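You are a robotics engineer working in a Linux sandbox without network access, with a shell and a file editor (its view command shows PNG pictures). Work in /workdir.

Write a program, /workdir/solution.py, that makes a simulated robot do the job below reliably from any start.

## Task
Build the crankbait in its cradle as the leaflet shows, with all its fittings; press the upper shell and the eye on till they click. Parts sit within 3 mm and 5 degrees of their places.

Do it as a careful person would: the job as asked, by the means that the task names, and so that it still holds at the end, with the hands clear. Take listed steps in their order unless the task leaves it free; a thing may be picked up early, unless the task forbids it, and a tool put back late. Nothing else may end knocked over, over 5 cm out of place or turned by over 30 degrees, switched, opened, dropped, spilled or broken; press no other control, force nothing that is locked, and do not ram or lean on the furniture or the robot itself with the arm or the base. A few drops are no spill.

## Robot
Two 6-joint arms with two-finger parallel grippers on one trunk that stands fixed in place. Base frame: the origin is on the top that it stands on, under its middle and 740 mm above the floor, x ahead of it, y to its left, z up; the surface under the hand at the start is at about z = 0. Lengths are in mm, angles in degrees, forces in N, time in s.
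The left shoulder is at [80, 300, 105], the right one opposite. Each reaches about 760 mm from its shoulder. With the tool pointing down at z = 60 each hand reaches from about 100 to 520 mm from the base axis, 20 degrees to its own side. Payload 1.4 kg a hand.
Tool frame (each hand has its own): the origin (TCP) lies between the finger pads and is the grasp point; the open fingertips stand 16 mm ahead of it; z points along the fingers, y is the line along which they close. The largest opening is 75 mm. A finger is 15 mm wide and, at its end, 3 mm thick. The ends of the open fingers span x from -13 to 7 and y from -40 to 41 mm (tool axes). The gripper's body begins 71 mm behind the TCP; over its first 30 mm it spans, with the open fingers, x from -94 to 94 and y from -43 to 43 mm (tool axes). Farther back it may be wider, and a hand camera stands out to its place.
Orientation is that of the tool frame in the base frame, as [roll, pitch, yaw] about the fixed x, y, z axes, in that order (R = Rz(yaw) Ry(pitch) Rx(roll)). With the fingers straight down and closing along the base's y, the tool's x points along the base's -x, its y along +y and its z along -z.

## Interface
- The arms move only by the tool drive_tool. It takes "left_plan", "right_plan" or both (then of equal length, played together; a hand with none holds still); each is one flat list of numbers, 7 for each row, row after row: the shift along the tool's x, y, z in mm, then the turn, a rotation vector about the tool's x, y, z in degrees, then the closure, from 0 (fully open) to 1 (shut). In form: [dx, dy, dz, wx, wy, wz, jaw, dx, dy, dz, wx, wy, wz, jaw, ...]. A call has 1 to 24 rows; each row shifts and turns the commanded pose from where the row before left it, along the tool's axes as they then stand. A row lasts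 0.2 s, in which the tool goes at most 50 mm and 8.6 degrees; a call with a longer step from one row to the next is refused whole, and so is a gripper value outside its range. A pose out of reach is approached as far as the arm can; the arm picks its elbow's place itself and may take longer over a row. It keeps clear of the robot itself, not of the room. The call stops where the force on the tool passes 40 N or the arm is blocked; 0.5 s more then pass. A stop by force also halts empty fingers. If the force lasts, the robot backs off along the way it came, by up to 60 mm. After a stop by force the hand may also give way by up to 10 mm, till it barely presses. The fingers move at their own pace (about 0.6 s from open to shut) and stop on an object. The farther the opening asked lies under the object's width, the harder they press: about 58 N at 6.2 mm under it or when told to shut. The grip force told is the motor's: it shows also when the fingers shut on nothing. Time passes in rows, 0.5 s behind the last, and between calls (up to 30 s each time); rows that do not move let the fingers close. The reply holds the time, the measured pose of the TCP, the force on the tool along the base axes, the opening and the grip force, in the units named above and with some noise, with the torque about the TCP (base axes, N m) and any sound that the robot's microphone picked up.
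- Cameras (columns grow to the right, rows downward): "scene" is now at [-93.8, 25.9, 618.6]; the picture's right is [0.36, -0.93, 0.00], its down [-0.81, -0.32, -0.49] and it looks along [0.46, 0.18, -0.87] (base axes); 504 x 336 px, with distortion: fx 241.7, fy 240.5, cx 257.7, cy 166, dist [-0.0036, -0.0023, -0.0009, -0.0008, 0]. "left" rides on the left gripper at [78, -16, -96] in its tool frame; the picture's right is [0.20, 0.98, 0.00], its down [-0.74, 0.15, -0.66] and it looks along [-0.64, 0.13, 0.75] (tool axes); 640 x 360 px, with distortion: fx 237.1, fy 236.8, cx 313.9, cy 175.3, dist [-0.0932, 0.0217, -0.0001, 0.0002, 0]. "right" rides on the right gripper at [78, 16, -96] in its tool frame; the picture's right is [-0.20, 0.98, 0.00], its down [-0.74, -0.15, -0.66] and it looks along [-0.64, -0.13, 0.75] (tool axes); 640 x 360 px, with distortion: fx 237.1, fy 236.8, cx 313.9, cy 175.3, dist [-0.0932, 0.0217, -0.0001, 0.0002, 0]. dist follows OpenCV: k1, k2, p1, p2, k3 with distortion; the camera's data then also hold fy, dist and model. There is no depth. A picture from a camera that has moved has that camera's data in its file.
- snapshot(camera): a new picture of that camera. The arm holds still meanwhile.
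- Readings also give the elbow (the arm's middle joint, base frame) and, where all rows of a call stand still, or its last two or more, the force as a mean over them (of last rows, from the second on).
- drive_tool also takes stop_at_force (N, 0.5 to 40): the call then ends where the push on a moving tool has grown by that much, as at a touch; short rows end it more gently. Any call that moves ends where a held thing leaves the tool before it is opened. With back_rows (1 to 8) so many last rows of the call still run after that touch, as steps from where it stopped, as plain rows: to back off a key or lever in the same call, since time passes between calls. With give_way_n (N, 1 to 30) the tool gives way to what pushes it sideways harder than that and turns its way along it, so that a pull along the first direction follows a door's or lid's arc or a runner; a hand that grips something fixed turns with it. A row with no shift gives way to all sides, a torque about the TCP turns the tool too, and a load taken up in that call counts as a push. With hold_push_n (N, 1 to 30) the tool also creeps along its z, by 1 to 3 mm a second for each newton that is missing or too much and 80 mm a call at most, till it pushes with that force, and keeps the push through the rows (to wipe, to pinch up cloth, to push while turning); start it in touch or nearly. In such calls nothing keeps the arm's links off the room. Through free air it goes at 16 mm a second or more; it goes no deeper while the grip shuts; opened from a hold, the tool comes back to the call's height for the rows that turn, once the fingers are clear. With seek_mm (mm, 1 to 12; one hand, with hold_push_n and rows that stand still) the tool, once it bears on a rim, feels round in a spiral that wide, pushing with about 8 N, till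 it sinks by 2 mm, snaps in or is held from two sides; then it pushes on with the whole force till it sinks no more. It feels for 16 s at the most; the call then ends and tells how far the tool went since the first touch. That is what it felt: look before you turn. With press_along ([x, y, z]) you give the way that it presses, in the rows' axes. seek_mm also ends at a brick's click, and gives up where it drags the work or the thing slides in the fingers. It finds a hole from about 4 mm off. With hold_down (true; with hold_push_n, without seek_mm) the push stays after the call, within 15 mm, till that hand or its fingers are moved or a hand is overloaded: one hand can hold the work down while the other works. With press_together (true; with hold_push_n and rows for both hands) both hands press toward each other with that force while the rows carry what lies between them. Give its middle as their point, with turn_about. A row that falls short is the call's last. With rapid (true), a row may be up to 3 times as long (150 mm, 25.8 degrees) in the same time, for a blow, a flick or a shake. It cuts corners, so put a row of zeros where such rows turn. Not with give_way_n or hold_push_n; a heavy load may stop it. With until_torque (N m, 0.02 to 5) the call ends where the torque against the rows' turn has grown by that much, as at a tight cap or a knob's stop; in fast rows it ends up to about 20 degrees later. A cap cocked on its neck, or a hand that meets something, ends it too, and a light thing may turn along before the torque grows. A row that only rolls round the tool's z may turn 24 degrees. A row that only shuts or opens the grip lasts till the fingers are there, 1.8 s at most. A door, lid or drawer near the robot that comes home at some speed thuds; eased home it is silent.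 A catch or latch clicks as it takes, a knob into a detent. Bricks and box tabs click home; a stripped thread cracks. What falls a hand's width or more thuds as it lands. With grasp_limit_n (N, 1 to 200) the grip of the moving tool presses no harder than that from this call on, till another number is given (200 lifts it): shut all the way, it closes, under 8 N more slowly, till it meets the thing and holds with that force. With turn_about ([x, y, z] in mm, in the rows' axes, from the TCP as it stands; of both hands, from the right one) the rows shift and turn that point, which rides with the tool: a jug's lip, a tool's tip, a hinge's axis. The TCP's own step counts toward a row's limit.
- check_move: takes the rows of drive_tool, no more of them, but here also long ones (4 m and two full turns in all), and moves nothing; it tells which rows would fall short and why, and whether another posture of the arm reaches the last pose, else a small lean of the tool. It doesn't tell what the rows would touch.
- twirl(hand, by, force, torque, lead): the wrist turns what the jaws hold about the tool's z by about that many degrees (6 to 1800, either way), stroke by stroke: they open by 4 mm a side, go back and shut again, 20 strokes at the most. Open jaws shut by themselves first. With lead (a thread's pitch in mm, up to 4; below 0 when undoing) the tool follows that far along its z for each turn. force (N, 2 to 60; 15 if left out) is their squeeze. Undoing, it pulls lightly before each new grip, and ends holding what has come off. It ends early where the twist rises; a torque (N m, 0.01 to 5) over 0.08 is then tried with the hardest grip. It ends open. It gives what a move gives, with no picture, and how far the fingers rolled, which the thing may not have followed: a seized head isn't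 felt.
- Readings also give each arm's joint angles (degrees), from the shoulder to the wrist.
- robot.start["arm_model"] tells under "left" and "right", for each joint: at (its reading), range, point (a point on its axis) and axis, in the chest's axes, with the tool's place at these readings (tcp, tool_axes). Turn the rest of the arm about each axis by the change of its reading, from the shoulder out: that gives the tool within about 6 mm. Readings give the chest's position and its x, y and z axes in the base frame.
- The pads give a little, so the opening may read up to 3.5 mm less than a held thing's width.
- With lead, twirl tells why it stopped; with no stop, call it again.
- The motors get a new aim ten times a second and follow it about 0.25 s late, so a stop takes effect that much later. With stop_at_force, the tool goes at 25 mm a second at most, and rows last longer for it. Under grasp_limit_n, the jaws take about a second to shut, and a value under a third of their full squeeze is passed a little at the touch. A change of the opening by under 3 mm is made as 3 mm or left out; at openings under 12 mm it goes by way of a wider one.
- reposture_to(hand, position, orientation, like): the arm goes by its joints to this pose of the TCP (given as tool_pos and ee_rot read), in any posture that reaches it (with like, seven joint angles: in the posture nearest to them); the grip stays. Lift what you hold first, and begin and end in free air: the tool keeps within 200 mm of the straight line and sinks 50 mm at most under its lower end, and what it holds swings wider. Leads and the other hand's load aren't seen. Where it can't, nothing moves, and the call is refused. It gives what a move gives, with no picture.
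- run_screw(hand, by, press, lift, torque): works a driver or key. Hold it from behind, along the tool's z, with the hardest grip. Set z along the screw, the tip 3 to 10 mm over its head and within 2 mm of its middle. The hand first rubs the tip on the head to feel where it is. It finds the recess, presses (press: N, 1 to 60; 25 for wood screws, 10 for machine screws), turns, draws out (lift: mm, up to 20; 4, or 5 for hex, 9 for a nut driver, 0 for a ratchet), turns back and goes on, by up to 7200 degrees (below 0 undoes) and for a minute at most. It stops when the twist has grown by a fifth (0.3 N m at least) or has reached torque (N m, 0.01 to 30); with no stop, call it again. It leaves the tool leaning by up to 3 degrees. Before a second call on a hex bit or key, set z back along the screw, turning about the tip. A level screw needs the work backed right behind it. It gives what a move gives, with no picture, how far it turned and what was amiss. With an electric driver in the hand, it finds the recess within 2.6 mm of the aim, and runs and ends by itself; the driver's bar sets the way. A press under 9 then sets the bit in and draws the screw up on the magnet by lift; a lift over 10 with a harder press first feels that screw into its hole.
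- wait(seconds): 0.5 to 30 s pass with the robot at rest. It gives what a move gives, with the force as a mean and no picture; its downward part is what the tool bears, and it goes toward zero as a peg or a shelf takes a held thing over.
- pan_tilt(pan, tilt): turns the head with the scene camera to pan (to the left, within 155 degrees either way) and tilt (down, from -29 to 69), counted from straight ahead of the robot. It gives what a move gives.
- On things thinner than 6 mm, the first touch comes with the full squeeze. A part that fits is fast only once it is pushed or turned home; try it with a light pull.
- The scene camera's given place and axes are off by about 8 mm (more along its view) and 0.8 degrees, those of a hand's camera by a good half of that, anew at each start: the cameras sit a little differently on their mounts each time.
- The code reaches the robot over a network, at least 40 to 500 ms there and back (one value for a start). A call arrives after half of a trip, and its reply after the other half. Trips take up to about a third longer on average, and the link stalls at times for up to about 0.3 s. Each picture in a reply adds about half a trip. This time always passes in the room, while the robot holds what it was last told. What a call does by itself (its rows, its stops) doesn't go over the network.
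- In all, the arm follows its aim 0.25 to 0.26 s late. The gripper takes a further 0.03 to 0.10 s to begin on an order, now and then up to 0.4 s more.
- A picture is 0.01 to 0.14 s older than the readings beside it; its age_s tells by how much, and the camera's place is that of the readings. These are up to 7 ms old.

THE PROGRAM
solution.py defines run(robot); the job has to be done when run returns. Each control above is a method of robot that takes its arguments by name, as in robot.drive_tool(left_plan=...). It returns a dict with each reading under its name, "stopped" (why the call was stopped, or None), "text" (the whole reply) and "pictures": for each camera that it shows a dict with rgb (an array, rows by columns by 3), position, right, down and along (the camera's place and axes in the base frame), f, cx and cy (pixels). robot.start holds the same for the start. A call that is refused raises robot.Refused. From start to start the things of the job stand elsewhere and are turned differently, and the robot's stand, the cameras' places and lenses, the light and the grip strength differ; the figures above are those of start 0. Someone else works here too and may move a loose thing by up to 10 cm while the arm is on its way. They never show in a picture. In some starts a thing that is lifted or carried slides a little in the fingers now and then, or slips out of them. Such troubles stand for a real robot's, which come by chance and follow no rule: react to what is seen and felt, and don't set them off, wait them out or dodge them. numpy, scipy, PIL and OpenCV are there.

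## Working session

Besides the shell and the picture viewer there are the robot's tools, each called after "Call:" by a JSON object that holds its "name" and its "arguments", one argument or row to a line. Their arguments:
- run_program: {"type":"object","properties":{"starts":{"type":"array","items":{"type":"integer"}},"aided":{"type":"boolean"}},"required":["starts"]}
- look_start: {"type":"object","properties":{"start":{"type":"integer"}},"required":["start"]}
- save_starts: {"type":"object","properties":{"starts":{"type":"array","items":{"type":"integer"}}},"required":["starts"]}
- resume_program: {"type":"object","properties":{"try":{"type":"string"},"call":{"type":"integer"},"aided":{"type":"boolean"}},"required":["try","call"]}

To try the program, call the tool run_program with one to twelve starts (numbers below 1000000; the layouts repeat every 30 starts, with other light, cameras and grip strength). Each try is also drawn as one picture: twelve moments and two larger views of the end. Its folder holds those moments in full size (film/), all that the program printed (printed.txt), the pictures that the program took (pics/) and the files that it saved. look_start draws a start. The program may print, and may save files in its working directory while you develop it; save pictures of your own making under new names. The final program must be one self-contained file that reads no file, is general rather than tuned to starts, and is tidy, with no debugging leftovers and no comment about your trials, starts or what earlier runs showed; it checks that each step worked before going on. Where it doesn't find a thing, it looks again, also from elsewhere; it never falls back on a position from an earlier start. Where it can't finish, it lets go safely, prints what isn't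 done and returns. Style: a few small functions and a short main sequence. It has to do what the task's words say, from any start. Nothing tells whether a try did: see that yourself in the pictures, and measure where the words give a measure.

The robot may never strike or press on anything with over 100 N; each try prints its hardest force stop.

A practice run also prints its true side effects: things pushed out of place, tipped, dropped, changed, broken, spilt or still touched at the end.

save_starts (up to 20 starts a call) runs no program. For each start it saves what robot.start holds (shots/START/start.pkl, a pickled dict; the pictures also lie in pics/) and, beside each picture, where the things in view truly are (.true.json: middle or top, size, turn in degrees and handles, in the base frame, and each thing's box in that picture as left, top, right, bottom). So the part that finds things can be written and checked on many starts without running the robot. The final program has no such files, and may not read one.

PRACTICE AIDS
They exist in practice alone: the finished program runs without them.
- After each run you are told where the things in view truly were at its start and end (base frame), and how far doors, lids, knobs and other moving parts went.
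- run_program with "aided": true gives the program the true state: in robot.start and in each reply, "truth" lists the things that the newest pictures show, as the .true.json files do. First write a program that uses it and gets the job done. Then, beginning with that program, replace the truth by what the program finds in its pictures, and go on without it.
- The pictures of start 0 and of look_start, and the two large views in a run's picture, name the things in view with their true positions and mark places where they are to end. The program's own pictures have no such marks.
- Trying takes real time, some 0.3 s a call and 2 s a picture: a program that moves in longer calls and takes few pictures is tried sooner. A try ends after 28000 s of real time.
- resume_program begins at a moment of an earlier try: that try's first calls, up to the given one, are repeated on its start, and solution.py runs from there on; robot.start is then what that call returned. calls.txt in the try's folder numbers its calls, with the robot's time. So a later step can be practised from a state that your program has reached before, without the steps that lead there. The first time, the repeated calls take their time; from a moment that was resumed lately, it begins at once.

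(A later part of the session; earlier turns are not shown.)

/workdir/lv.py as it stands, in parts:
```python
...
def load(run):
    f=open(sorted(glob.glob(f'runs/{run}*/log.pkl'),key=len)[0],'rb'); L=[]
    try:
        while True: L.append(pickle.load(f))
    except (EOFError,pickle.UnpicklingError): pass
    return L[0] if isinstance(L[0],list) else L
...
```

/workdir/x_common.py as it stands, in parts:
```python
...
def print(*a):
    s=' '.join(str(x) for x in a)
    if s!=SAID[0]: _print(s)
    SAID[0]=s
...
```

Call:
{"name": "run_program", "arguments": {
  "starts": [1,13,15,21,60,67,63,65,71,72,84,89],
  "aided": true
}}

```text
start 1: the program ran to its end; ended at 1503 s after 649 calls; force stops 0; side effects: none; picture: runs/022_start1/film.png
truly, at the start (base frame, mm): lure cradle middle [360.0, -94.0, 11.0], turned -21.0 degrees; lower lure shell middle [162.0, 161.0, 19.0], turned -152.0 degrees; ballast weight middle [360.0, -420.0, 10.0], turned 92.0 degrees; rattle capsule middle [455.0, -332.0, 22.0], turned -152.0 degrees; hook hanger middle [294.0, -224.0, 23.0], turned -90.0 degrees; ballast weight middle [404.0, -393.0, 10.0], turned -161.0 degrees; rattle capsule middle [387.0, -288.0, 22.0], turned -112.0 degrees; hook hanger middle [294.0, -274.0, 23.0], turned -90.0 degrees; diving lip middle [362.0, -239.0, 26.0], turned -90.0 degrees; tail fin middle [296.0, -341.0, 23.0], turned -90.0 degrees; upper lure shell middle [368.0, 320.0, 19.0], turned 146.0 degrees; lure eye middle [366.0, -335.0, 22.0], turned -90.0 degrees; lure fittings board middle [356.0, -290.0, 11.0], turned -90.0 degrees; lure shell board middle [278.0, 243.0, 9.0], turned -78.0 degrees; blue t-shirt middle [354.0, 487.0, 30.0], its own corners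 (two of the hem, then the upper outer ends) [[388.0, 600.0, 3.0], [296.0, 492.0, 2.0], [311.0, 478.0, 14.0], [429.0, 526.0, 1.0]], the middle of its top edge [325.0, 424.0, 5.0], 19% lying open; leaflet middle [619.0, -95.0, 133.0], turned -87.0 degrees
truly, at the end (base frame, mm): lure cradle middle [296.0, -104.0, 11.0], turned -22.0 degrees; lower lure shell middle [284.0, -100.0, 20.0], turned -22.0 degrees; ballast weight middle [257.0, -87.0, 23.0], turned -150.0 degrees; rattle capsule middle [319.0, -110.0, 23.0], turned -86.0 degrees; hook hanger middle [294.0, -225.0, 23.0], turned -89.0 degrees; ballast weight middle [278.0, -95.0, 23.0], turned -103.0 degrees; rattle capsule middle [300.0, -102.0, 23.0], turned 160.0 degrees; hook hanger middle [294.0, -274.0, 23.0], turned -90.0 degrees; diving lip middle [362.0, -239.0, 26.0], turned -90.0 degrees; tail fin middle [296.0, -341.0, 23.0], turned -90.0 degrees; upper lure shell middle [368.0, 320.0, 19.0], turned 146.0 degrees; lure eye middle [366.0, -335.0, 22.0], turned -90.0 degrees; lure shell board middle [278.0, 243.0, 9.0], turned -78.0 degrees; lure fittings board middle [356.0, -290.0, 11.0], turned -90.0 degrees; blue t-shirt middle [354.0, 487.0, 30.0], its own corners (two of the hem, then the upper outer ends) [[388.0, 600.0, 3.0], [296.0, 492.0, 2.0], [311.0, 478.0, 14.0], [429.0, 526.0, 1.0]], the middle of its top edge [325.0, 424.0, 5.0], 19% lying open
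#65 lower shell; the lower shell is not where it was; trying again
#111 weight 1; the cradle has been moved; trying again
#134 lower shell; aside #146 weight 1; #180 weight 2; #213 rattle 1; #251 rattle 2; #286 hanger 1; the fingers missed the hanger 1; trying again
no hand can move the hanger 1; trying again
the fingers missed the hanger 1; trying again
no hand can move the hanger 1; trying again
the fingers missed the hanger 1; trying again
no hand can move the hanger 1; trying again
the fingers missed the hanger 1; trying again
no hand can move the hanger 1; trying again
the hanger 1 is not where it was; trying again
no hand can move the hanger 1; trying again
Stopped: the hanger 1 would not go in. Not done: hanger 1, hanger 2, lip, fin, upper shell, eye
#649 cpu 423 rss ['296']

start 13: the program ran to its end; ended at 313 s after 147 calls; force stops 0; side effects: crank weight0 is still touched; picture: runs/022_start13/film.png
truly, at the start (base frame, mm): lure cradle middle [292.0, 168.0, 11.0], turned -52.0 degrees; lower lure shell middle [161.0, 548.0, 10.0], turned -108.0 degrees; ballast weight middle [469.0, -120.0, 10.0], turned 115.0 degrees; rattle capsule middle [391.0, -66.0, 22.0], turned 133.0 degrees; hook hanger middle [275.0, -11.0, 23.0], turned -103.0 degrees; ballast weight middle [479.0, -45.0, 10.0], turned 100.0 degrees; rattle capsule middle [214.0, -15.0, 5.0], turned 78.0 degrees; hook hanger middle [264.0, -60.0, 23.0], turned -103.0 degrees; diving lip middle [338.0, -41.0, 26.0], turned -103.0 degrees; tail fin middle [251.0, -125.0, 23.0], turned -103.0 degrees; upper lure shell middle [381.0, 461.0, 18.0], turned 113.0 degrees; leaflet middle [614.0, 199.0, 133.0], turned -88.0 degrees; lure shell board middle [263.0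, 450.0, 9.0], turned -111.0 degrees; lure fittings board middle [321.0, -89.0, 11.0], turned -103.0 degrees; blue t-shirt middle [354.0, 687.0, 30.0], its own corners (two of the hem, then the upper outer ends) [[388.0, 800.0, 3.0], [296.0, 692.0, 2.0], [311.0, 678.0, 14.0], [429.0, 726.0, 1.0]], the middle of its top edge [325.0, 624.0, 5.0], 19% lying open
truly, at the end (base frame, mm): lure cradle middle [292.0, 168.0, 11.0], turned -52.0 degrees; lower lure shell middle [285.0, 177.0, 20.0], turned -52.0 degrees; ballast weight middle [185.0, -342.0, 186.0], turned -171.0 degrees; rattle capsule middle [391.0, -66.0, 22.0], turned 133.0 degrees; hook hanger middle [275.0, -11.0, 23.0], turned -103.0 degrees; ballast weight middle [479.0, -45.0, 10.0], turned 100.0 degrees; rattle capsule middle [214.0, -15.0, 5.0], turned 78.0 degrees; hook hanger middle [264.0, -60.0, 23.0], turned -103.0 degrees; diving lip middle [338.0, -41.0, 26.0], turned -103.0 degrees; tail fin middle [251.0, -125.0, 23.0], turned -103.0 degrees; upper lure shell middle [381.0, 461.0, 18.0], turned 113.0 degrees; lure eye middle [321.0, -135.0, 22.0], turned -103.0 degrees; lure shell board middle [263.0, 450.0, 9.0], turned -111.0 degrees; lure fittings board middle [321.0, -89.0, 11.0], turned -103.0 degrees
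#54 lower shell; aside #108 weight 1; the right arm was stopped on its way; trying again
Stopped: the weight 1 would not go in. Not done: weight 1, weight 2, rattle 1, rattle 2, hanger 1, hanger 2, lip, fin, upper shell, eye
#147 cpu 97 rss ['305']

start 15: the program ran to its end; ended at 1261 s after 511 calls; force stops 0; side effects: none; picture: runs/022_start15/film.png
truly, at the start (base frame, mm): lure cradle middle [382.0, 142.0, 11.0], turned 131.0 degrees; lower lure shell middle [154.0, 411.0, 16.0], turned -97.0 degrees; ballast weight middle [472.0, -118.0, 10.0], turned 177.0 degrees; rattle capsule middle [386.0, -74.0, 22.0], turned -63.0 degrees; hook hanger middle [272.0, -47.0, 23.0], turned -107.0 degrees; ballast weight middle [428.0, -85.0, 22.0], turned 168.0 degrees; rattle capsule middle [357.0, -135.0, 22.0], turned -48.0 degrees; hook hanger middle [258.0, -95.0, 23.0], turned -107.0 degrees; diving lip middle [333.0, -81.0, 26.0], turned -107.0 degrees; tail fin middle [241.0, -160.0, 23.0], turned -107.0 degrees; upper lure shell middle [348.0, 495.0, 23.0], turned 64.0 degrees; lure fittings board middle [313.0, -129.0, 11.0], turned -107.0 degrees; lure shell board middle [274.0, 452.0, 9.0], turned -95.0 degrees; leaflet middle [625.0, 147.0, 133.0], turned -92.0 degrees; blue t-shirt middle [354.0, 687.0, 30.0], its own corners (two of the hem, then the upper outer ends) [[388.0, 800.0, 3.0], [296.0, 692.0, 2.0], [311.0, 678.0, 14.0], [429.0, 726.0, 1.0]], the middle of its top edge [325.0, 624.0, 5.0], 19% lying open
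truly, at the end (base frame, mm): lure cradle middle [382.0, 142.0, 11.0], turned 131.0 degrees; lower lure shell middle [390.0, 133.0, 20.0], turned 132.0 degrees; diving lip middle [457.0, 98.0, 24.0], turned -4.0 degrees; tail fin middle [328.0, 203.0, 22.0], turned 132.0 degrees; upper lure shell middle [390.0, 133.0, 31.0], turned 131.0 degrees; lure eye middle [427.0, 85.0, 40.0], turned -80.0 degrees; lure shell board middle [274.0, 452.0, 9.0], turned -95.0 degrees; lure fittings board middle [313.0, -128.0, 11.0], turned -107.0 degrees; blue t-shirt middle [354.0, 687.0, 30.0], its own corners (two of the hem, then the upper outer ends) [[388.0, 800.0, 3.0], [296.0, 692.0, 2.0], [311.0, 678.0, 14.0], [429.0, 726.0, 1.0]], the middle of its top edge [325.0, 624.0, 5.0], 19% lying open
#56 lower shell; #87 weight 1; #127 weight 2; aside #189 rattle 1; #226 rattle 2; #261 hanger 1; #286 hanger 2; #318 lip; #346 fin; aside hook- #409 upper shell; aside   #473  heard: snap
#474 eye;   #509  heard: snap
#511 cpu 209 rss ['308']

start 21: the program ran to its end; ended at 394 s after 182 calls; force stops 0; side effects: none; picture: runs/022_start21/film.png
truly, at the start (base frame, mm): lure cradle middle [315.0, 169.0, 11.0], turned -1.0 degrees; lower lure shell middle [187.0, 409.0, 17.0], turned -97.0 degrees; ballast weight middle [352.0, -189.0, 10.0], turned 147.0 degrees; rattle capsule middle [279.0, -1.0, 22.0], turned 113.0 degrees; hook hanger middle [247.0, 9.0, 23.0], turned -112.0 degrees; ballast weight middle [361.0, 18.0, 7.0], turned -20.0 degrees; rattle capsule middle [390.0, -92.0, 10.0], turned 76.0 degrees; hook hanger middle [228.0, -38.0, 23.0], turned -112.0 degrees; diving lip middle [304.0, -30.0, 26.0], turned -112.0 degrees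; tail fin middle [206.0, -100.0, 23.0], turned -112.0 degrees; upper lure shell middle [371.0, 402.0, 22.0], turned 100.0 degrees; lure eye middle [273.0, -121.0, 22.0], turned -112.0 degrees; lure shell board middle [304.0, 455.0, 9.0], turned -71.0 degrees; leaflet middle [587.0, 164.0, 133.0], turned -81.0 degrees; lure fittings board middle [280.0, -76.0, 11.0], turned -112.0 degrees; blue t-shirt middle [354.0, 687.0, 30.0], its own corners (two of the hem, then the upper outer ends) [[388.0, 800.0, 3.0], [296.0, 692.0, 2.0], [311.0, 678.0, 14.0], [429.0, 726.0, 1.0]], the middle of its top edge [325.0, 624.0, 5.0], 19% lying open
truly, at the end (base frame, mm): lure cradle middle [330.0, 244.0, 11.0], turned -12.0 degrees; lower lure shell middle [175.0, 127.0, 10.0], turned 3.0 degrees; ballast weight middle [352.0, -189.0, 10.0], turned 147.0 degrees; rattle capsule middle [279.0, -1.0, 22.0], turned 113.0 degrees; hook hanger middle [247.0, 9.0, 23.0], turned -112.0 degrees; ballast weight middle [361.0, 18.0, 7.0], turned -20.0 degrees; rattle capsule middle [390.0, -92.0, 10.0], turned 76.0 degrees; hook hanger middle [228.0, -38.0, 23.0], turned -112.0 degrees; diving lip middle [304.0, -30.0, 26.0], turned -112.0 degrees; upper lure shell middle [371.0, 402.0, 22.0], turned 100.0 degrees; lure eye middle [273.0, -121.0, 22.0], turned -112.0 degrees; lure fittings board middle [280.0, -76.0, 11.0], turned -112.0 degrees; lure shell board middle [304.0, 455.0, 9.0], turned -71.0 degrees; blue t-shirt middle [354.0, 687.0, 30.0], its own corners (two of the hem, then the upper outer ends) [[388.0, 800.0, 3.0], [296.0, 692.0, 2.0], [311.0, 678.0, 14.0], [429.0, 726.0, 1.0]], the middle of its top edge [325.0, 624.0, 5.0], 19% lying open; leaflet middle [587.0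, 164.0, 133.0], turned -81.0 degrees
#60 lower shell; aside the lower shell is not where it was; trying again
the cradle has been moved; trying again
aside the right arm was stopped on its way; trying again
Stopped: the lower shell would not go in. Not done: lower shell, weight 1, weight 2, rattle 1, rattle 2, hanger 1, hanger 2, lip, fin, upper shell, eye
#182 cpu 140 rss ['283']

start 60: the program ran to its end; ended at 705 s after 305 calls; force stops 0; side effects: none; picture: runs/022_start60/film.png
truly, at the start (base frame, mm): lure cradle middle [301.0, 139.0, 11.0], turned -46.0 degrees; lower lure shell middle [231.0, 495.0, 19.0], turned 2.0 degrees; ballast weight middle [384.0, -183.0, 22.0], turned 37.0 degrees; rattle capsule middle [368.0, -96.0, 22.0], turned -30.0 degrees; hook hanger middle [303.0, -32.0, 23.0], turned -91.0 degrees; ballast weight middle [474.0, 10.0, 7.0], turned 156.0 degrees; rattle capsule middle [345.0, -185.0, 22.0], turned -15.0 degrees; hook hanger middle [302.0, -81.0, 23.0], turned -91.0 degrees; diving lip middle [371.0, -48.0, 26.0], turned -91.0 degrees; tail fin middle [303.0, -148.0, 23.0], turned -91.0 degrees; upper lure shell middle [409.0, 503.0, 23.0], turned 58.0 degrees; lure eye middle [373.0, -144.0, 22.0], turned -91.0 degrees; lure shell board middle [348.0, 464.0, 9.0], turned -98.0 degrees; lure fittings board middle [364.0, -99.0, 11.0], turned -91.0 degrees; leaflet middle [595.0, 114.0, 133.0], turned -88.0 degrees; blue t-shirt middle [354.0, 687.0, 30.0], its own corners (two of the hem, then the upper outer ends) [[388.0, 800.0, 3.0], [296.0, 692.0, 2.0], [311.0, 678.0, 14.0], [429.0, 726.0, 1.0]], the middle of its top edge [325.0, 624.0, 5.0], 19% lying open
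truly, at the end (base frame, mm): lure cradle middle [301.0, 139.0, 11.0], turned -46.0 degrees; lower lure shell middle [293.0, 149.0, 20.0], turned -46.0 degrees; ballast weight middle [274.0, 171.0, 23.0], turned 80.0 degrees; rattle capsule middle [369.0, -96.0, 22.0], turned -30.0 degrees; hook hanger middle [303.0, -31.0, 23.0], turned -92.0 degrees; ballast weight middle [155.0, 108.0, 7.0], turned -85.0 degrees; rattle capsule middle [345.0, -186.0, 22.0], turned -15.0 degrees; hook hanger middle [303.0, -82.0, 23.0], turned -91.0 degrees; diving lip middle [371.0, -48.0, 26.0], turned -91.0 degrees; tail fin middle [304.0, -149.0, 23.0], turned -91.0 degrees; upper lure shell middle [409.0, 503.0, 23.0], turned 58.0 degrees; lure eye middle [374.0, -144.0, 22.0], turned -91.0 degrees; lure shell board middle [348.0, 464.0, 9.0], turned -98.0 degrees; lure fittings board middle [365.0, -99.0, 11.0], turned -91.0 degrees; blue t-shirt middle [354.0, 687.0, 30.0], its own corners (two of the hem, then the upper outer ends) [[388.0, 800.0, 3.0], [296.0, 692.0, 2.0], [311.0, 678.0, 14.0], [429.0, 726.0, 1.0]], the middle of its top edge [325.0, 624.0, 5.0], 19% lying open
#60 lower shell; #90 weight 1; work- work- work- aside #155 lower shell; #160 weight 1; #194 weight 2; the weight 2 is not where it was; trying again
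the right arm was stopped on its way; trying again
aside the fingers missed the weight 2; trying again
the right arm was stopped on its way; trying again
the left arm was stopped on its way; trying again
Stopped: the weight 2 would not go in. Not done: weight 2, rattle 1, rattle 2, hanger 1, hanger 2, lip, fin, upper shell, eye
#305 cpu 203 rss ['322']

start 67: the program ran to its end; ended at 1222 s after 498 calls; force stops 0; side effects: none; picture: runs/022_start67/film.png
truly, at the start (base frame, mm): lure cradle middle [277.0, 186.0, 11.0], turned 0.0 degrees; lower lure shell middle [313.0, 498.0, 17.0], turned -13.0 degrees; ballast weight middle [335.0, -208.0, 22.0], turned -55.0 degrees; rattle capsule middle [295.0, -232.0, 22.0], turned 172.0 degrees; hook hanger middle [301.0, -67.0, 23.0], turned -122.0 degrees; ballast weight middle [421.0, -102.0, 10.0], turned -48.0 degrees; rattle capsule middle [385.0, -82.0, 10.0], turned -153.0 degrees; hook hanger middle [274.0, -109.0, 23.0], turned -122.0 degrees; diving lip middle [351.0, -115.0, 26.0], turned -122.0 degrees; tail fin middle [242.0, -167.0, 23.0], turned -122.0 degrees; upper lure shell middle [328.0, 336.0, 24.0], turned 81.0 degrees; lure eye middle [304.0, -199.0, 22.0], turned -122.0 degrees; lure shell board middle [309.0, 391.0, 9.0], turned -99.0 degrees; lure fittings board middle [319.0, -155.0, 11.0], turned -122.0 degrees; leaflet middle [578.0, 119.0, 133.0], turned -89.0 degrees; blue t-shirt middle [304.0, 637.0, 30.0], its own corners (two of the hem, then the upper outer ends) [[338.0, 750.0, 3.0], [246.0, 642.0, 2.0], [261.0, 628.0, 14.0], [379.0, 676.0, 1.0]], the middle of its top edge [275.0, 574.0, 5.0], 19% lying open
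truly, at the end (base frame, mm): lure cradle middle [273.0, 125.0, 11.0], turned -8.0 degrees; lower lure shell middle [262.0, 128.0, 20.0], turned -8.0 degrees; ballast weight middle [232.0, 134.0, 23.0], turned -2.0 degrees; hook hanger middle [239.0, 104.0, 22.0], turned -8.0 degrees; ballast weight middle [255.0, 131.0, 23.0], turned 18.0 degrees; rattle capsule middle [298.0, 126.0, 23.0], turned 51.0 degrees; hook hanger middle [282.0, 99.0, 20.0], turned -7.0 degrees; diving lip middle [351.0, -115.0, 26.0], turned -122.0 degrees; tail fin middle [242.0, -167.0, 23.0], turned -122.0 degrees; upper lure shell middle [328.0, 336.0, 24.0], turned 81.0 degrees; lure eye middle [304.0, -199.0, 22.0], turned -122.0 degrees; lure shell board middle [309.0, 391.0, 9.0], turned -99.0 degrees; lure fittings board middle [319.0, -155.0, 11.0], turned -122.0 degrees; blue t-shirt middle [304.0, 637.0, 29.0], its own corners (two of the hem, then the upper outer ends) [[338.0, 750.0, 3.0], [246.0, 642.0, 2.0], [261.0, 629.0, 14.0], [379.0, 676.0, 1.0]], the middle of its top edge [275.0, 574.0, 5.0], 19% lying open
#54 lower shell; the cradle has been moved; trying again
#100 weight 1; #142 weight 2; #186 rattle 1; #227 rattle 2; #274 hanger 1; #301 hanger 2;   #321 (right hand): the held thing left the tool;
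the hanger 2 slipped out; trying again
the fingers missed the hanger 2; trying again
no hand can move the hanger 2; trying again
no hand camera can look there; trying again
Stopped: the hanger 2 would not go in. Not done: hanger 2, lip, fin, upper shell, eye
#498 cpu 285 rss ['260']

start 63: the program ran to its end; ended at 379 s after 176 calls; force stops 0; side effects: none; picture: runs/022_start63/film.png
truly, at the start (base frame, mm): lure cradle middle [354.0, -40.0, 11.0], turned -4.0 degrees; lower lure shell middle [149.0, 185.0, 22.0], turned -86.0 degrees; ballast weight middle [231.0, -311.0, 10.0], turned -148.0 degrees; rattle capsule middle [450.0, -390.0, 10.0], turned 90.0 degrees; hook hanger middle [319.0, -178.0, 23.0], turned -96.0 degrees; ballast weight middle [354.0, -202.0, 22.0], turned 48.0 degrees; rattle capsule middle [441.0, -253.0, 22.0], turned -84.0 degrees; hook hanger middle [314.0, -228.0, 23.0], turned -96.0 degrees; diving lip middle [385.0, -200.0, 26.0], turned -96.0 degrees; tail fin middle [309.0, -294.0, 23.0], turned -96.0 degrees; upper lure shell middle [345.0, 208.0, 23.0], turned 109.0 degrees; lure eye middle [379.0, -296.0, 22.0], turned -96.0 degrees; lure fittings board middle [374.0, -250.0, 11.0], turned -96.0 degrees; lure shell board middle [264.0, 216.0, 9.0], turned -113.0 degrees; blue t-shirt middle [354.0, 487.0, 30.0], its own corners (two of the hem, then the upper outer ends) [[388.0, 600.0, 3.0], [296.0, 492.0, 2.0], [311.0, 478.0, 14.0], [429.0, 526.0, 1.0]], the middle of its top edge [325.0, 424.0, 5.0], 19% lying open; leaflet middle [614.0, -121.0, 133.0], turned -91.0 degrees
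truly, at the end (base frame, mm): lure cradle middle [349.0, 18.0, 11.0], turned 7.0 degrees; lower lure shell middle [337.0, 17.0, 20.0], turned 7.0 degrees; ballast weight middle [308.0, 15.0, 23.0], turned 86.0 degrees; rattle capsule middle [450.0, -390.0, 10.0], turned 90.0 degrees; hook hanger middle [319.0, -178.0, 23.0], turned -96.0 degrees; ballast weight middle [354.0, -202.0, 22.0], turned 48.0 degrees; rattle capsule middle [441.0, -253.0, 22.0], turned -84.0 degrees; hook hanger middle [314.0, -228.0, 23.0], turned -96.0 degrees; diving lip middle [385.0, -200.0, 26.0], turned -96.0 degrees; tail fin middle [309.0, -294.0, 23.0], turned -96.0 degrees; upper lure shell middle [345.0, 208.0, 23.0], turned 109.0 degrees; lure eye middle [379.0, -296.0, 22.0], turned -96.0 degrees; lure shell board middle [264.0, 216.0, 9.0], turned -113.0 degrees; blue t-shirt middle [354.0, 487.0, 30.0], its own corners (two of the hem, then the upper outer ends) [[388.0, 600.0, 3.0], [296.0, 492.0, 2.0], [311.0, 478.0, 14.0], [429.0, 526.0, 1.0]], the middle of its top edge [325.0, 424.0, 5.0], 19% lying open; lure fittings board middle [374.0, -250.0, 11.0], turned -96.0 degrees
#61 lower shell; the cradle has been moved; trying again
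#108 weight 1; #146 weight 2; the left arm was stopped on its way; trying again
Stopped: the weight 2 would not go in. Not done: weight 2, rattle 1, rattle 2, hanger 1, hanger 2, lip, fin, upper shell, eye
#176 cpu 109 rss ['248']

start 65: the program ran to its end; ended at 1041 s after 460 calls; force stops 0; side effects: none; picture: runs/022_start65/film.png
truly, at the start (base frame, mm): lure cradle middle [313.0, 184.0, 11.0], turned 87.0 degrees; lower lure shell middle [185.0, 517.0, 16.0], turned -107.0 degrees; ballast weight middle [310.0, 13.0, 10.0], turned -63.0 degrees; rattle capsule middle [356.0, -92.0, 22.0], turned 167.0 degrees; hook hanger middle [313.0, -44.0, 23.0], turned -93.0 degrees; ballast weight middle [471.0, 8.0, 10.0], turned -45.0 degrees; rattle capsule middle [470.0, -127.0, 22.0], turned -46.0 degrees; hook hanger middle [311.0, -94.0, 23.0], turned -93.0 degrees; diving lip middle [381.0, -63.0, 26.0], turned -93.0 degrees; tail fin middle [310.0, -161.0, 23.0], turned -93.0 degrees; upper lure shell middle [377.0, 463.0, 22.0], turned 76.0 degrees; lure eye middle [380.0, -159.0, 22.0], turned -93.0 degrees; lure fittings board middle [372.0, -114.0, 11.0], turned -93.0 degrees; lure shell board middle [288.0, 451.0, 9.0], turned -106.0 degrees; leaflet middle [606.0, 213.0, 133.0], turned -89.0 degrees; blue t-shirt middle [354.0, 687.0, 30.0], its own corners (two of the hem, then the upper outer ends) [[388.0, 800.0, 3.0], [296.0, 692.0, 2.0], [311.0, 678.0, 14.0], [429.0, 726.0, 1.0]], the middle of its top edge [325.0, 624.0, 5.0], 19% lying open
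truly, at the end (base frame, mm): lure cradle middle [313.0, 184.0, 11.0], turned 87.0 degrees; lower lure shell middle [312.0, 173.0, 20.0], turned 87.0 degrees; ballast weight middle [308.0, 142.0, 23.0], turned 143.0 degrees; rattle capsule middle [309.0, 188.0, 23.0], turned 58.0 degrees; ballast weight middle [309.0, 166.0, 23.0], turned -168.0 degrees; rattle capsule middle [311.0, 209.0, 23.0], turned 81.0 degrees; hook hanger middle [311.0, -94.0, 23.0], turned -93.0 degrees; diving lip middle [381.0, -63.0, 26.0], turned -93.0 degrees; tail fin middle [310.0, -161.0, 23.0], turned -93.0 degrees; upper lure shell middle [377.0, 463.0, 22.0], turned 76.0 degrees; lure eye middle [380.0, -159.0, 22.0], turned -93.0 degrees; lure shell board middle [288.0, 451.0, 9.0], turned -106.0 degrees; lure fittings board middle [372.0, -114.0, 11.0], turned -93.0 degrees
#69 lower shell; work- #112 weight 1; #149 weight 2; #188 rattle 1; #230 rattle 2; aside #289 hanger 1; hook- seat- the hanger 1 is not where it was; trying again
no hand can move the hanger 1; trying again
no hand camera can look there; trying again
Stopped: the hanger 1 would not go in. Not done: hanger 1, hanger 2, lip, fin, upper shell, eye
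#460 cpu 263 rss ['312']

start 71: the program ran to its end; ended at 1480 s after 646 calls; force stops 0; side effects: none; picture: runs/022_start71/film.png
truly, at the start (base frame, mm): lure cradle middle [336.0, 149.0, 11.0], turned 0.0 degrees; lower lure shell middle [270.0, 478.0, 15.0], turned 101.0 degrees; rattle capsule middle [378.0, -71.0, 22.0], turned 156.0 degrees; ballast weight middle [228.0, -67.0, 7.0], turned 79.0 degrees; rattle capsule middle [483.0, -97.0, 10.0], turned -139.0 degrees; diving lip middle [353.0, -62.0, 26.0], turned -99.0 degrees; tail fin middle [273.0, -153.0, 23.0], turned -99.0 degrees; upper lure shell middle [508.0, 490.0, 17.0], turned 107.0 degrees; lure eye middle [343.0, -158.0, 22.0], turned -99.0 degrees; lure shell board middle [399.0, 461.0, 9.0], turned -91.0 degrees; lure fittings board middle [339.0, -112.0, 11.0], turned -99.0 degrees; leaflet middle [621.0, 170.0, 133.0], turned -92.0 degrees; blue t-shirt middle [354.0, 687.0, 30.0], its own corners (two of the hem, then the upper outer ends) [[388.0, 800.0, 3.0], [296.0, 692.0, 2.0], [311.0, 678.0, 14.0], [429.0, 726.0, 1.0]], the middle of its top edge [325.0, 624.0, 5.0], 19% lying open
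truly, at the end (base frame, mm): lure cradle middle [336.0, 149.0, 11.0], turned 0.0 degrees; lower lure shell middle [323.0, 149.0, 20.0], turned 1.0 degrees; diving lip middle [255.0, 121.0, 24.0], turned -134.0 degrees; tail fin middle [417.0, 151.0, 22.0], turned 1.0 degrees; upper lure shell middle [508.0, 490.0, 17.0], turned 107.0 degrees; lure eye middle [342.0, -158.0, 22.0], turned -99.0 degrees; lure shell board middle [399.0, 461.0, 9.0], turned -91.0 degrees; lure fittings board middle [339.0, -112.0, 11.0], turned -99.0 degrees; blue t-shirt middle [354.0, 687.0, 30.0], its own corners (two of the hem, then the upper outer ends) [[388.0, 800.0, 3.0], [296.0, 692.0, 2.0], [311.0, 678.0, 14.0], [429.0, 726.0, 1.0]], the middle of its top edge [325.0, 624.0, 5.0], 19% lying open
#57 lower shell; #97 weight 1; #133 weight 2; aside #195 rattle 1; the rattle 1 is not where it was; trying again
the left arm does not reach there; trying again
#241 rattle 2; the rattle 2 is not where it was; trying again
work- the cradle has been moved; trying again
#336 lower shell; aside #359 rattle 2; #400 hanger 1; the fingers missed the hanger 1; trying again
#481 hanger 2; #511 lip; #540 fin; #572 upper shell; no hand can move the upper shell; trying again
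Stopped: the upper shell would not go in. Not done: upper shell, eye
#646 cpu 434 rss ['312']

start 72: the program ran to its end; ended at 1430 s after 688 calls; force stops 0; side effects: none; picture: runs/022_start72/film.png
truly, at the start (base frame, mm): lure cradle middle [287.0, 136.0, 11.0], turned 3.0 degrees; lower lure shell middle [309.0, 461.0, 22.0], turned -157.0 degrees; ballast weight middle [407.0, -159.0, 7.0], turned -176.0 degrees; hook hanger middle [311.0, 4.0, 23.0], turned -82.0 degrees; ballast weight middle [483.0, 15.0, 10.0], turned -146.0 degrees; rattle capsule middle [481.0, -86.0, 22.0], turned -135.0 degrees; hook hanger middle [319.0, -46.0, 23.0], turned -82.0 degrees; diving lip middle [381.0, -1.0, 26.0], turned -82.0 degrees; tail fin middle [331.0, -111.0, 23.0], turned -82.0 degrees; upper lure shell middle [516.0, 482.0, 18.0], turned 166.0 degrees; lure eye middle [399.0, -96.0, 22.0], turned -82.0 degrees; lure shell board middle [408.0, 455.0, 9.0], turned -89.0 degrees; leaflet middle [621.0, 186.0, 133.0], turned -90.0 degrees; lure fittings board middle [383.0, -53.0, 11.0], turned -82.0 degrees; blue t-shirt middle [354.0, 687.0, 30.0], its own corners (two of the hem, then the upper outer ends) [[388.0, 800.0, 3.0], [296.0, 692.0, 2.0], [311.0, 678.0, 14.0], [429.0, 726.0, 1.0]], the middle of its top edge [325.0, 624.0, 5.0], 19% lying open
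truly, at the end (base frame, mm): lure cradle middle [287.0, 136.0, 11.0], turned 3.0 degrees; lower lure shell middle [275.0, 135.0, 20.0], turned 4.0 degrees; hook hanger middle [258.0, 107.0, 22.0], turned 4.0 degrees; hook hanger middle [301.0, 115.0, 22.0], turned 4.0 degrees; diving lip middle [205.0, 101.0, 24.0], turned -131.0 degrees; tail fin middle [369.0, 142.0, 22.0], turned 4.0 degrees; upper lure shell middle [275.0, 135.0, 31.0], turned 4.0 degrees; lure eye middle [215.0, 134.0, 40.0], turned -178.0 degrees; lure shell board middle [408.0, 455.0, 9.0], turned -89.0 degrees; lure fittings board middle [383.0, -53.0, 11.0], turned -82.0 degrees; blue t-shirt middle [354.0, 687.0, 30.0], its own corners (two of the hem, then the upper outer ends) [[388.0, 800.0, 3.0], [296.0, 692.0, 2.0], [311.0, 678.0, 14.0], [429.0, 726.0, 1.0]], the middle of its top edge [325.0, 624.0, 5.0], 19% lying open
#61 lower shell; #102 weight 1; #140 weight 2; aside #246 rattle 1; #290 rattle 2; #326 hanger 1; the hanger 1 is not where it was; trying again
no hand can move the hanger 1; trying again
#430 hanger 2; #456 lip; #487 fin; #514 upper shell; aside seat- work- work-   #648  heard: snap
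#649 eye;   #686  heard: snap
#688 cpu 342 rss ['298']

start 84: the program ran to its end; ended at 518 s after 178 calls; force stops 0; side effects: none; picture: runs/022_start84/film.png
truly, at the start (base frame, mm): lure cradle middle [322.0, 142.0, 11.0], turned 95.0 degrees; lower lure shell middle [177.0, 282.0, 10.0], turned -83.0 degrees; ballast weight middle [143.0, -61.0, 10.0], turned 37.0 degrees; rattle capsule middle [295.0, -27.0, 22.0], turned 55.0 degrees; hook hanger middle [194.0, -24.0, 23.0], turned -90.0 degrees; ballast weight middle [304.0, -88.0, 22.0], turned -166.0 degrees; rattle capsule middle [376.0, -33.0, 10.0], turned 9.0 degrees; hook hanger middle [194.0, -74.0, 23.0], turned -90.0 degrees; diving lip middle [262.0, -39.0, 26.0], turned -90.0 degrees; tail fin middle [196.0, -141.0, 23.0], turned -90.0 degrees; upper lure shell middle [276.0, 470.0, 22.0], turned 105.0 degrees; lure shell board middle [273.0, 420.0, 9.0], turned -72.0 degrees; leaflet middle [527.0, 71.0, 133.0], turned -89.0 degrees; lure fittings board middle [256.0, -90.0, 11.0], turned -90.0 degrees; blue t-shirt middle [254.0, 687.0, 30.0], its own corners (two of the hem, then the upper outer ends) [[288.0, 800.0, 3.0], [196.0, 692.0, 2.0], [211.0, 678.0, 14.0], [329.0, 726.0, 1.0]], the middle of its top edge [225.0, 624.0, 5.0], 19% lying open
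truly, at the end (base frame, mm): lure cradle middle [322.0, 142.0, 11.0], turned 95.0 degrees; lower lure shell middle [169.0, 283.0, 10.0], turned -90.0 degrees; ballast weight middle [143.0, -61.0, 10.0], turned 37.0 degrees; rattle capsule middle [295.0, -27.0, 22.0], turned 55.0 degrees; hook hanger middle [194.0, -24.0, 23.0], turned -90.0 degrees; ballast weight middle [304.0, -88.0, 22.0], turned -166.0 degrees; rattle capsule middle [376.0, -33.0, 10.0], turned 9.0 degrees; hook hanger middle [194.0, -74.0, 23.0], turned -90.0 degrees; diving lip middle [262.0, -39.0, 26.0], turned -90.0 degrees; tail fin middle [196.0, -141.0, 23.0], turned -90.0 degrees; upper lure shell middle [276.0, 470.0, 22.0], turned 105.0 degrees; lure shell board middle [273.0, 420.0, 9.0], turned -72.0 degrees; lure fittings board middle [256.0, -90.0, 11.0], turned -90.0 degrees; blue t-shirt middle [254.0, 687.0, 30.0], its own corners (two of the hem, then the upper outer ends) [[288.0, 800.0, 3.0], [196.0, 692.0, 2.0], [211.0, 678.0, 14.0], [329.0, 726.0, 1.0]], the middle of its top edge [225.0, 624.0, 5.0], 19% lying open
#61 lower shell; the right arm was stopped on its way; trying again
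the fingers missed the lower shell; trying again
the right arm was stopped on its way; trying again
Stopped: the lower shell would not go in. Not done: lower shell, weight 1, weight 2, rattle 1, rattle 2, hanger 1, hanger 2, lip, fin, upper shell, eye
#178 cpu 149 rss ['291']

start 89: the program ran to its end; ended at 1408 s after 666 calls; force stops 0; side effects: none; picture: runs/022_start89/film.png
truly, at the start (base frame, mm): lure cradle middle [317.0, 188.0, 11.0], turned 123.0 degrees; lower lure shell middle [324.0, 482.0, 28.0], turned 73.0 degrees; ballast weight middle [390.0, 6.0, 10.0], turned -88.0 degrees; rattle capsule middle [236.0, -31.0, 10.0], turned -59.0 degrees; hook hanger middle [296.0, -31.0, 23.0], turned -91.0 degrees; ballast weight middle [483.0, -95.0, 10.0], turned 17.0 degrees; rattle capsule middle [348.0, -107.0, 22.0], turned -139.0 degrees; hook hanger middle [295.0, -81.0, 23.0], turned -91.0 degrees; diving lip middle [364.0, -47.0, 26.0], turned -91.0 degrees; tail fin middle [297.0, -148.0, 23.0], turned -91.0 degrees; upper lure shell middle [506.0, 496.0, 13.0], turned -90.0 degrees; lure eye middle [367.0, -143.0, 22.0], turned -91.0 degrees; lure shell board middle [383.0, 443.0, 9.0], turned -87.0 degrees; lure fittings board middle [357.0, -98.0, 11.0], turned -91.0 degrees; leaflet middle [617.0, 172.0, 133.0], turned -88.0 degrees; blue t-shirt middle [354.0, 687.0, 30.0], its own corners (two of the hem, then the upper outer ends) [[388.0, 800.0, 3.0], [296.0, 692.0, 2.0], [311.0, 678.0, 14.0], [429.0, 726.0, 1.0]], the middle of its top edge [325.0, 624.0, 5.0], 19% lying open
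truly, at the end (base frame, mm): lure cradle middle [317.0, 188.0, 11.0], turned 123.0 degrees; lower lure shell middle [323.0, 178.0, 20.0], turned 124.0 degrees; hook hanger middle [356.0, 178.0, 22.0], turned 124.0 degrees; hook hanger middle [328.0, 211.0, 22.0], turned 124.0 degrees; diving lip middle [384.0, 134.0, 24.0], turned -14.0 degrees; tail fin middle [271.0, 257.0, 22.0], turned 124.0 degrees; upper lure shell middle [323.0, 178.0, 31.0], turned 124.0 degrees; lure eye middle [353.0, 126.0, 40.0], turned 167.0 degrees; lure shell board middle [383.0, 443.0, 9.0], turned -87.0 degrees; lure fittings board middle [357.0, -98.0, 11.0], turned -91.0 degrees; blue t-shirt middle [354.0, 687.0, 30.0], its own corners (two of the hem, then the upper outer ends) [[388.0, 800.0, 3.0], [296.0, 692.0, 2.0], [311.0, 678.0, 14.0], [429.0, 726.0, 1.0]], the middle of its top edge [325.0, 624.0, 5.0], 19% lying open
#65 lower shell; aside #123 weight 1; #160 weight 2; #201 rattle 1; #239 rattle 2; #323 hanger 1; hook- #358 hanger 2; hook- hook- hook- aside #412 lower shell; #416 hanger 2; #449 lip; #479 fin; aside hook- #548 upper shell; no hand can move the upper shell; trying again
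aside   #626  heard: snap
#627 eye;   #664  heard: snap
#666 cpu 283 rss ['306']
```

```bash
cd /workdir
python3 - <<'E' | cut -c1-420 | head -60
from lv import *
for s in (13,21,60,63,84):
    L=load('022_start%d'%s); c=0; prev=None
    for e in L:
        if e['kind']!='drive_tool': continue
        if 'out of reach' in e['r']['text'] or e['r']['stopped']:
            c+=1
            if c<4:
                side='left' if 'left_plan' in e['kw'] else 'right'; r=e['r']
                print(s,e['n'],e['where'],side,len(e['kw'][side+'_plan'])//7,'from',prev[side+'_joint angles'],'to',r[side+'_joint angles'],r[side+'_tool_pos'],[l for l in r['text'].split('\n') if 'reach' in l or 'stop' in l])
        prev=e['r']
    print(s,'count',c)
E
```

```text
13 127 swing<travel right 14 from [54.0, 43.1, 0.0, 52.5, 70.2, 98.1, -34.9] to [78.4, 47.6, 0.0, 44.4, 69.4, 122.0, -89.9] [287.5, 187.0, 152.4] ['right hand out of reach, approached as far as the arm can: row 11 (row 11: the arm would meet the other arm; short by 7.0 mm and 3.0 degrees)']
13 128 swing<travel right 3 from [78.4, 47.6, 0.0, 44.4, 69.4, 122.0, -89.9] to [78.4, 47.6, 0.0, 44.4, 69.5, 122.0, -89.9] [287.4, 187.1, 152.0] ['right hand out of reach, approached as far as the arm can: row 1 (row 1: the arm would meet the other arm; short by 27.0 mm and 6.0 degrees)']
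13 129 swing<travel right 3 from [78.4, 47.6, 0.0, 44.4, 69.5, 122.0, -89.9] to [78.4, 47.7, 0.0, 44.4, 69.5, 122.0, -89.9] [287.4, 187.1, 151.9] ['right hand out of reach, approached as far as the arm can: row 1 (row 1: the arm would meet the other arm; short by 25.0 mm and 6.0 degrees)']
13 count 19
21 146 wiggle<settle right 13 from [93.3, 36.3, 0.0, 84.0, 56.4, 118.3, -88.3] to [93.5, 36.8, 0.0, 83.4, 56.5, 118.8, -88.2] [152.5, 136.3, 47.1] ["right hand out of reach, approached as far as the arm can: row 1 (row 1: the arm would meet the robot's body; short by 4.0 mm and 3.0 degrees)"]
21 147 wiggle<settle right 13 from [93.5, 36.8, 0.0, 83.4, 56.5, 118.8, -88.2] to [93.4, 36.8, 0.0, 83.4, 56.6, 118.8, -88.2] [152.6, 136.2, 46.8] ["right hand out of reach, approached as far as the arm can: row 1 (row 1: the arm would meet the robot's body; short by 11.0 mm and 5.0 degrees)"]
21 148 wiggle<settle right 13 from [93.4, 36.8, 0.0, 83.4, 56.6, 118.8, -88.2] to [93.4, 36.8, 0.0, 83.4, 56.6, 118.8, -88.2] [152.6, 136.2, 46.8] ["right hand out of reach, approached as far as the arm can: row 1 (row 1: the arm would meet the robot's body; short by 17.0 mm and 6.0 degrees)"]
21 count 34
60 223 swing<travel right 21 from [32.9, 33.1, 0.0, 84.3, 25.0, 68.5, -24.3] to [93.6, 4.6, 0.0, 136.0, 22.8, 128.6, -101.0] [178.7, 9.9, 50.0] ["right hand out of reach, approached as far as the arm can: row 21 (row 21: the arm would meet the robot's body; short by 20.0 mm and 4.0 degrees)"]
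60 240 swing<travel right 21 from [75.3, 22.6, 0.0, 89.8, 50.4, 97.3, 31.0] to [94.6, 25.7, 0.0, 105.9, 41.4, 122.1, -89.0] [155.0, 88.9, 35.3] ["right hand out of reach, approached as far as the arm can: row 21 (row 21: the arm would meet the robot's body; short by 4.0 mm and 5.0 degrees)"]
60 251 wiggle<settle left 13 from [95.4, 4.2, 0.0, 128.2, 57.5, 124.6, -71.5] to [95.5, 5.3, 0.0, 129.0, 55.9, 124.8, -71.4] [168.2, 74.1, 58.4] ["left hand out of reach, approached as far as the arm can: row 2 (row 2: the arm would meet the robot's body; short by 11.0 mm and 1.0 degrees)"]
60 count 36
63 154 swing<travel left 20 from [-19.1, -45.3, 0.0, 114.7, 79.9, 90.3, 0.5] to [76.2, 44.9, 0.0, 58.5, 69.3, 68.7, 104.1] [81.2, -206.1, 83.8] ['left hand out of reach, approached as far as the arm can: row 20 (row 20: the arm would meet the other arm; short by 15.0 mm and 1.0 degrees)']
63 155 move<rise left 7 from [76.2, 44.9, 0.0, 58.5, 69.3, 68.7, 104.1] to [76.2, 45.4, 0.0, 56.9, 69.6, 68.5, 104.0] [81.8, -210.4, 87.6] ['left hand out of reach, approached as far as the arm can: row 2 (row 2: the arm would meet the other arm; short by 7.0 mm and 0.0 degrees)']
63 156 swing<travel left 1 from [76.2, 45.4, 0.0, 56.9, 69.6, 68.5, 104.0] to [76.2, 45.4, 0.0, 56.9, 69.6, 68.5, 104.1] [81.7, -210.5, 87.7] ['left hand out of reach, approached as far as the arm can: row 1 (row 1: the arm would meet the other arm; short by 26.0 mm and 7.0 degrees)']
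63 count 20
84 68 swing<travel right 22 from [-19.5, -45.1, 0.0, 114.8, 79.6, 90.0, 0.5] to [76.6, 46.7, 0.0, 58.2, 32.8, 78.3, -16.2] [176.3, 282.9, 75.5] ['right hand out of reach, approached as far as the arm can: row 22 (row 22: the arm would meet the other arm; short by 5.0 mm and 0.0 degrees)']
84 77 swing<travel right 22 from [-17.3, -44.2, 0.0, 116.9, 77.2, 90.1, 1.8] to [76.0, 54.6, 0.0, 38.7, 52.8, 80.4, -17.9] [186.7, 268.5, 81.1] ['right hand out of reach, approached as far as the arm can: row 22 (row 22: the arm would meet the other arm; short by 19.0 mm and 2.0 degrees)']
84 86 swing<travel right 22 from [-17.7, -44.6, 0.0, 116.5, 77.8, 90.6, 1.6] to [76.5, 47.0, 0.0, 58.8, 32.0, 78.1, -16.2] [177.3, 283.5, 70.7] ['right hand out of reach, approached as far as the arm can: row 22 (row 22: the arm would meet the other arm; short by 8.0 mm and 1.0 degrees)']
84 count 37
```

```bash
cd /workdir && python3 lv.py 022_start1 286 345 c | cut -c1-175 | head -64; python3 lv.py 022_start1 286 325 vqp >/dev/null
```

```text
#286 rattle 2 view<seated<g r tip [ 382.5 -136.1   71.1] o21.4 F0.7 cbl fit [295.2 -98.1  13. ] y-16.1 t1.0 s0.98 n140 true [300, -102, 23] y160 t0
  >> seated True
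     #287 drive_tool right 1 t 583.9 [402.6, -157.0, 90.6] F [1.0, -0.3, 0.1] open 24.5 0.0 
     #288 drive_tool right 13 t 587.3 [288.2, -223.3, 78.0] F [3.3, 0.7, 0.0] open 24.5 0.1 
#289 hanger 1 refit<pick<fetch r tip [ 273.  -211.6   57. ] o24.5 F0.0 cbl fit [ 287.8 -211.8   22.3] y-86.3 t0.0 s0.99 n166 true [294, -224, 23] y-90 t0
     #290 drive_tool right 13 t 591.3 [283.3, -225.1, 59.4] F [-0.2, -0.5, 0.3] open 24.5 0.1 
#291 hanger 1 refit<pick<fetch r tip [ 268.  -214.1   38.5] o24.5 F0.3 cbl fit [ 287.9 -211.6   22.3] y-86.1 t0.0 s0.92 n166 true [294, -224, 23] y-90 t0
     #292 drive_tool right 6 t 593.9 [283.8, -224.7, 41.1] F [-1.5, -0.5, -1.2] open 24.5 0.0 
     #293 drive_tool right 1 t 595.1 [283.9, -224.2, 41.1] F [-0.9, -1.0, 0.0] open 0.0 44.2 
     #294 drive_tool right 2 t 596.2 [284.0, -224.4, 41.3] F [-2.0, -0.2, -1.6] open 0.0 44.1 
     #295 drive_tool right 7 t 598.2 [284.4, -224.6, 77.7] F [1.4, 0.8, -0.1] open 11.9 0.1 
     #296 drive_tool right 7 t 600.2 [284.3, -224.8, 114.1] F [1.4, -0.2, -0.4] open 11.9 0.1 
     #297 drive_tool right 5 t 602.6 [304.7, -231.5, 109.6] F [-1.4, -0.5, -0.9] open 11.9 0.1 
#298 hanger 1 view<examine<find r tip [ 289.4 -217.6   89.4] o11.9 F-0.9 cbl fit [ 287.6 -211.9   22.7] y-86.8 t1.9 s0.91 n166 true [294, -224, 23] y-90 t0
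     #299 drive_tool right 19 t 608.6 [296.1, -221.1, 80.8] F [2.8, 0.1, 1.6] open 11.9 0.0 
#300 hanger 1 view<examine<find r tip [ 276.  -206.5   60.3] o11.9 F1.6 cbl fit [ 405.4 -240.9   17.9] y30.5 t3.6 s0.48 n136 true [294, -224, 23] y-90 t0
     #301 drive_tool right 24 t 617.5 [430.2, -244.9, 100.9] F [-0.5, -0.1, 0.2] open 11.9 0.1 
#302 hanger 1 view<examine<find r tip [ 416.2 -220.6   82.4] o11.9 F0.2 b fit [ 414.4 -213.6    3. ] y-176.0 t1.7 s0.61 n41 true [294, -224, 23] y-90 t0
     #303 drive_tool right 7 t 622.4 [296.9, -224.6, 107.0] F [0.8, 0.1, -0.1] open 11.9 0.0 
#304 hanger 1 view<examine<find r tip [ 281.8 -212.6   86.6] o11.9 F-0.1 cbl fit [ 288.  -212.    22.2] y-86.5 t2.9 s0.94 n166 true [294, -224, 23] y-90 t0
     #305 drive_tool right 15 t 627.3 [312.3, -392.2, 184.3] F [0.9, 0.3, -0.3] open 11.9 0.0 
#306 hanger 1 view<survey<take_stock r tip [ 315.3 -375.   167.9] o11.9 F-0.3 cbl 
     #307 drive_tool right 11 t 631.2 [454.5, -55.1, 144.0] F [-5.7, -0.8, -2.1] open 11.9 0.0 
#308 hanger 1 view<survey<take_stock r tip [427.  -27.8 125.8] o11.9 F-2.1 cbl 
     #309 drive_tool right 8 t 634.9 [490.6, -341.0, 183.3] F [4.7, -1.4, 1.5] open 11.9 0.1 
#310 hanger 1 view<survey<take_stock r tip [ 487.3 -311.   167. ] o11.9 F1.5 bl 
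     #311 drive_tool right 22 t 641.9 [17.5, -503.0, 149.8] F [1.4, -0.2, 0.4] open 11.9 0.1 
#312 hanger 1 view<survey<take_stock r tip [  29.9 -517.8  129.3] o11.9 F0.4 b 
     #313 drive_tool right 24 t 648.5 [91.0, -460.8, 144.5] F [0.3, 0.0, -1.2] open 11.9 0.1 
     #314 drive_tool right 18 t 652.7 [245.5, -472.7, 189.9] F [-0.3, 0.0, -0.9] open 11.9 0.2 
#315 hanger 1 view<survey<take_stock r tip [ 243.6 -472.3  167.6] o11.9 F-0.9 b 
     #316 drive_tool right 10 t 656.6 [155.9, -160.7, 152.3] F [0.7, -0.3, 0.4] open 11.9 0.1 
#317 hanger 1 view<survey<take_stock r tip [ 134.3 -157.1  129.3] o11.9 F0.4 cbl 
     #318 drive_tool right 24 t 663.1 [524.3, -191.7, 149.0] F [-2.2, 0.1, -0.2] open 11.9 0.1 
     #319 drive_tool right 1 t 663.9 [541.8, -211.2, 144.4] F [-1.1, 0.1, 0.1] open 11.9 0.0 
#320 hanger 1 view<survey<take_stock r tip [ 527.5 -177.   126.9] o11.9 F0.1 cbl 
     #321 drive_tool right 14 t 668.9 [182.1, -342.5, 206.4] F [1.5, 1.3, 1.6] open 11.9 0.1 
     #322 drive_tool left 22 t 674.2 [278.7, 263.0, 170.4] F [-1.1, 0.5, -0.7] open 64.9 0.1 
#323 hanger 1 view<survey<take_stock l tip [295.9 288.5 162.9] o64.9 F-0.7  
     #324 drive_tool left 9 t 677.6 [326.3, 392.6, 140.2] F [-2.0, -0.1, -1.5] open 64.9 0.0 
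#325 hanger 1 view<survey<take_stock l tip [327.7 425.4 129.8] o64.9 F-1.5  
     #326 drive_tool left 24 t 683.9 [248.8, 442.9, 186.1] F [0.6, 0.2, 0.6] open 64.9 0.1 
     #327 drive_tool left 12 t 686.9 [231.6, 541.1, 184.8] F [0.7, 1.1, 1.3] open 64.9 0.0 
#328 hanger 1 view<survey<take_stock l tip [220.9 564.9 168.6] o64.9 F1.3  
     #329 drive_tool left 12 t 691.0 [302.8, 165.2, 177.8] F [1.5, 0.8, -0.3] open 64.9 0.0 
#330 hanger 1 view<survey<take_stock l tip [323.6 184.7 162.2] o64.9 F-0.3  
     #331 drive_tool left 13 t 695.8 [335.9, 581.1, 179.2] F [-1.9, -3.8, -1.3] open 64.9 0.1 
#332 hanger 1 view<survey<take_stock l tip [326.  609.7 163.6] o64.9 F-1.3  
     #333 drive_tool left 12 t 699.9 [233.7, 246.7, 109.3] F [2.2, 0.6, 0.9] open 64.9 0.1 
#334 hanger 1 view<survey<take_stock l tip [245.8 266.5  92.9] o64.9 F0.9  
     #335 drive_tool left 24 t 706.4 [342.5, 460.9, 202.0] F [-1.9, -0.8, -1.8] open 64.9 0.1 
     #336 drive_tool left 3 t 707.6 [374.5, 473.3, 183.0] F [-3.9, 0.6, -1.7] open 64.9 0.0 
#337 hanger 1 view<survey<take_stock l tip [368.8 511.7 175.5] o64.9 F-1.7  
     #338 drive_tool left 17 t 715.5 [180.1, 343.4, 205.8] F [0.3, -0.9, 0.8] open 64.9 0.1 
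     #339 drive_tool right 9 t 718.1 [301.3, -247.2, 106.3] F [-3.4, -0.6, 0.0] open 11.9 0.1 
#340 hanger 1 view<examine<find r tip [ 286.8 -232.1   87.1] o11.9 F0.0 cb fit [ 378.  -162.2   21. ] y-52.3 t2.4 s0.35 n166 true [294, -224, 23] y-90 t0
     #341 drive_tool right 7 t 723.4 [422.3, -233.7, 99.8] F [-0.3, 0.0, -0.1] open 11.9 0.1 
#342 hanger 1 view<examine<find r tip [ 408.  -213.9   80.7] o11.9 F-0.1 cbl fit [ 265.8 -216.2   17.8] y107.1 t4.3 s0.57 n166 true [294, -224, 23] y-90 t0
     #343 drive_tool right 21 t 731.1 [407.0, -237.7, 93.2] F [-2.1, -0.3, -0.7] open 11.9 0.0 
#344 hanger 1 view<examine<find r tip [ 393.  -215.3   73. ] o11.9 F-0.7 cbl fit [ 265.8 -216.2   17.8] y107.1 t4.3 s0.00 n0 true [294, -224, 23] y-90 t0
     #345 drive_tool right 7 t 736.7 [407.4, -238.5, 127.6] F [1.5, 0.9, -0.5] open 11.9 0.1 
```

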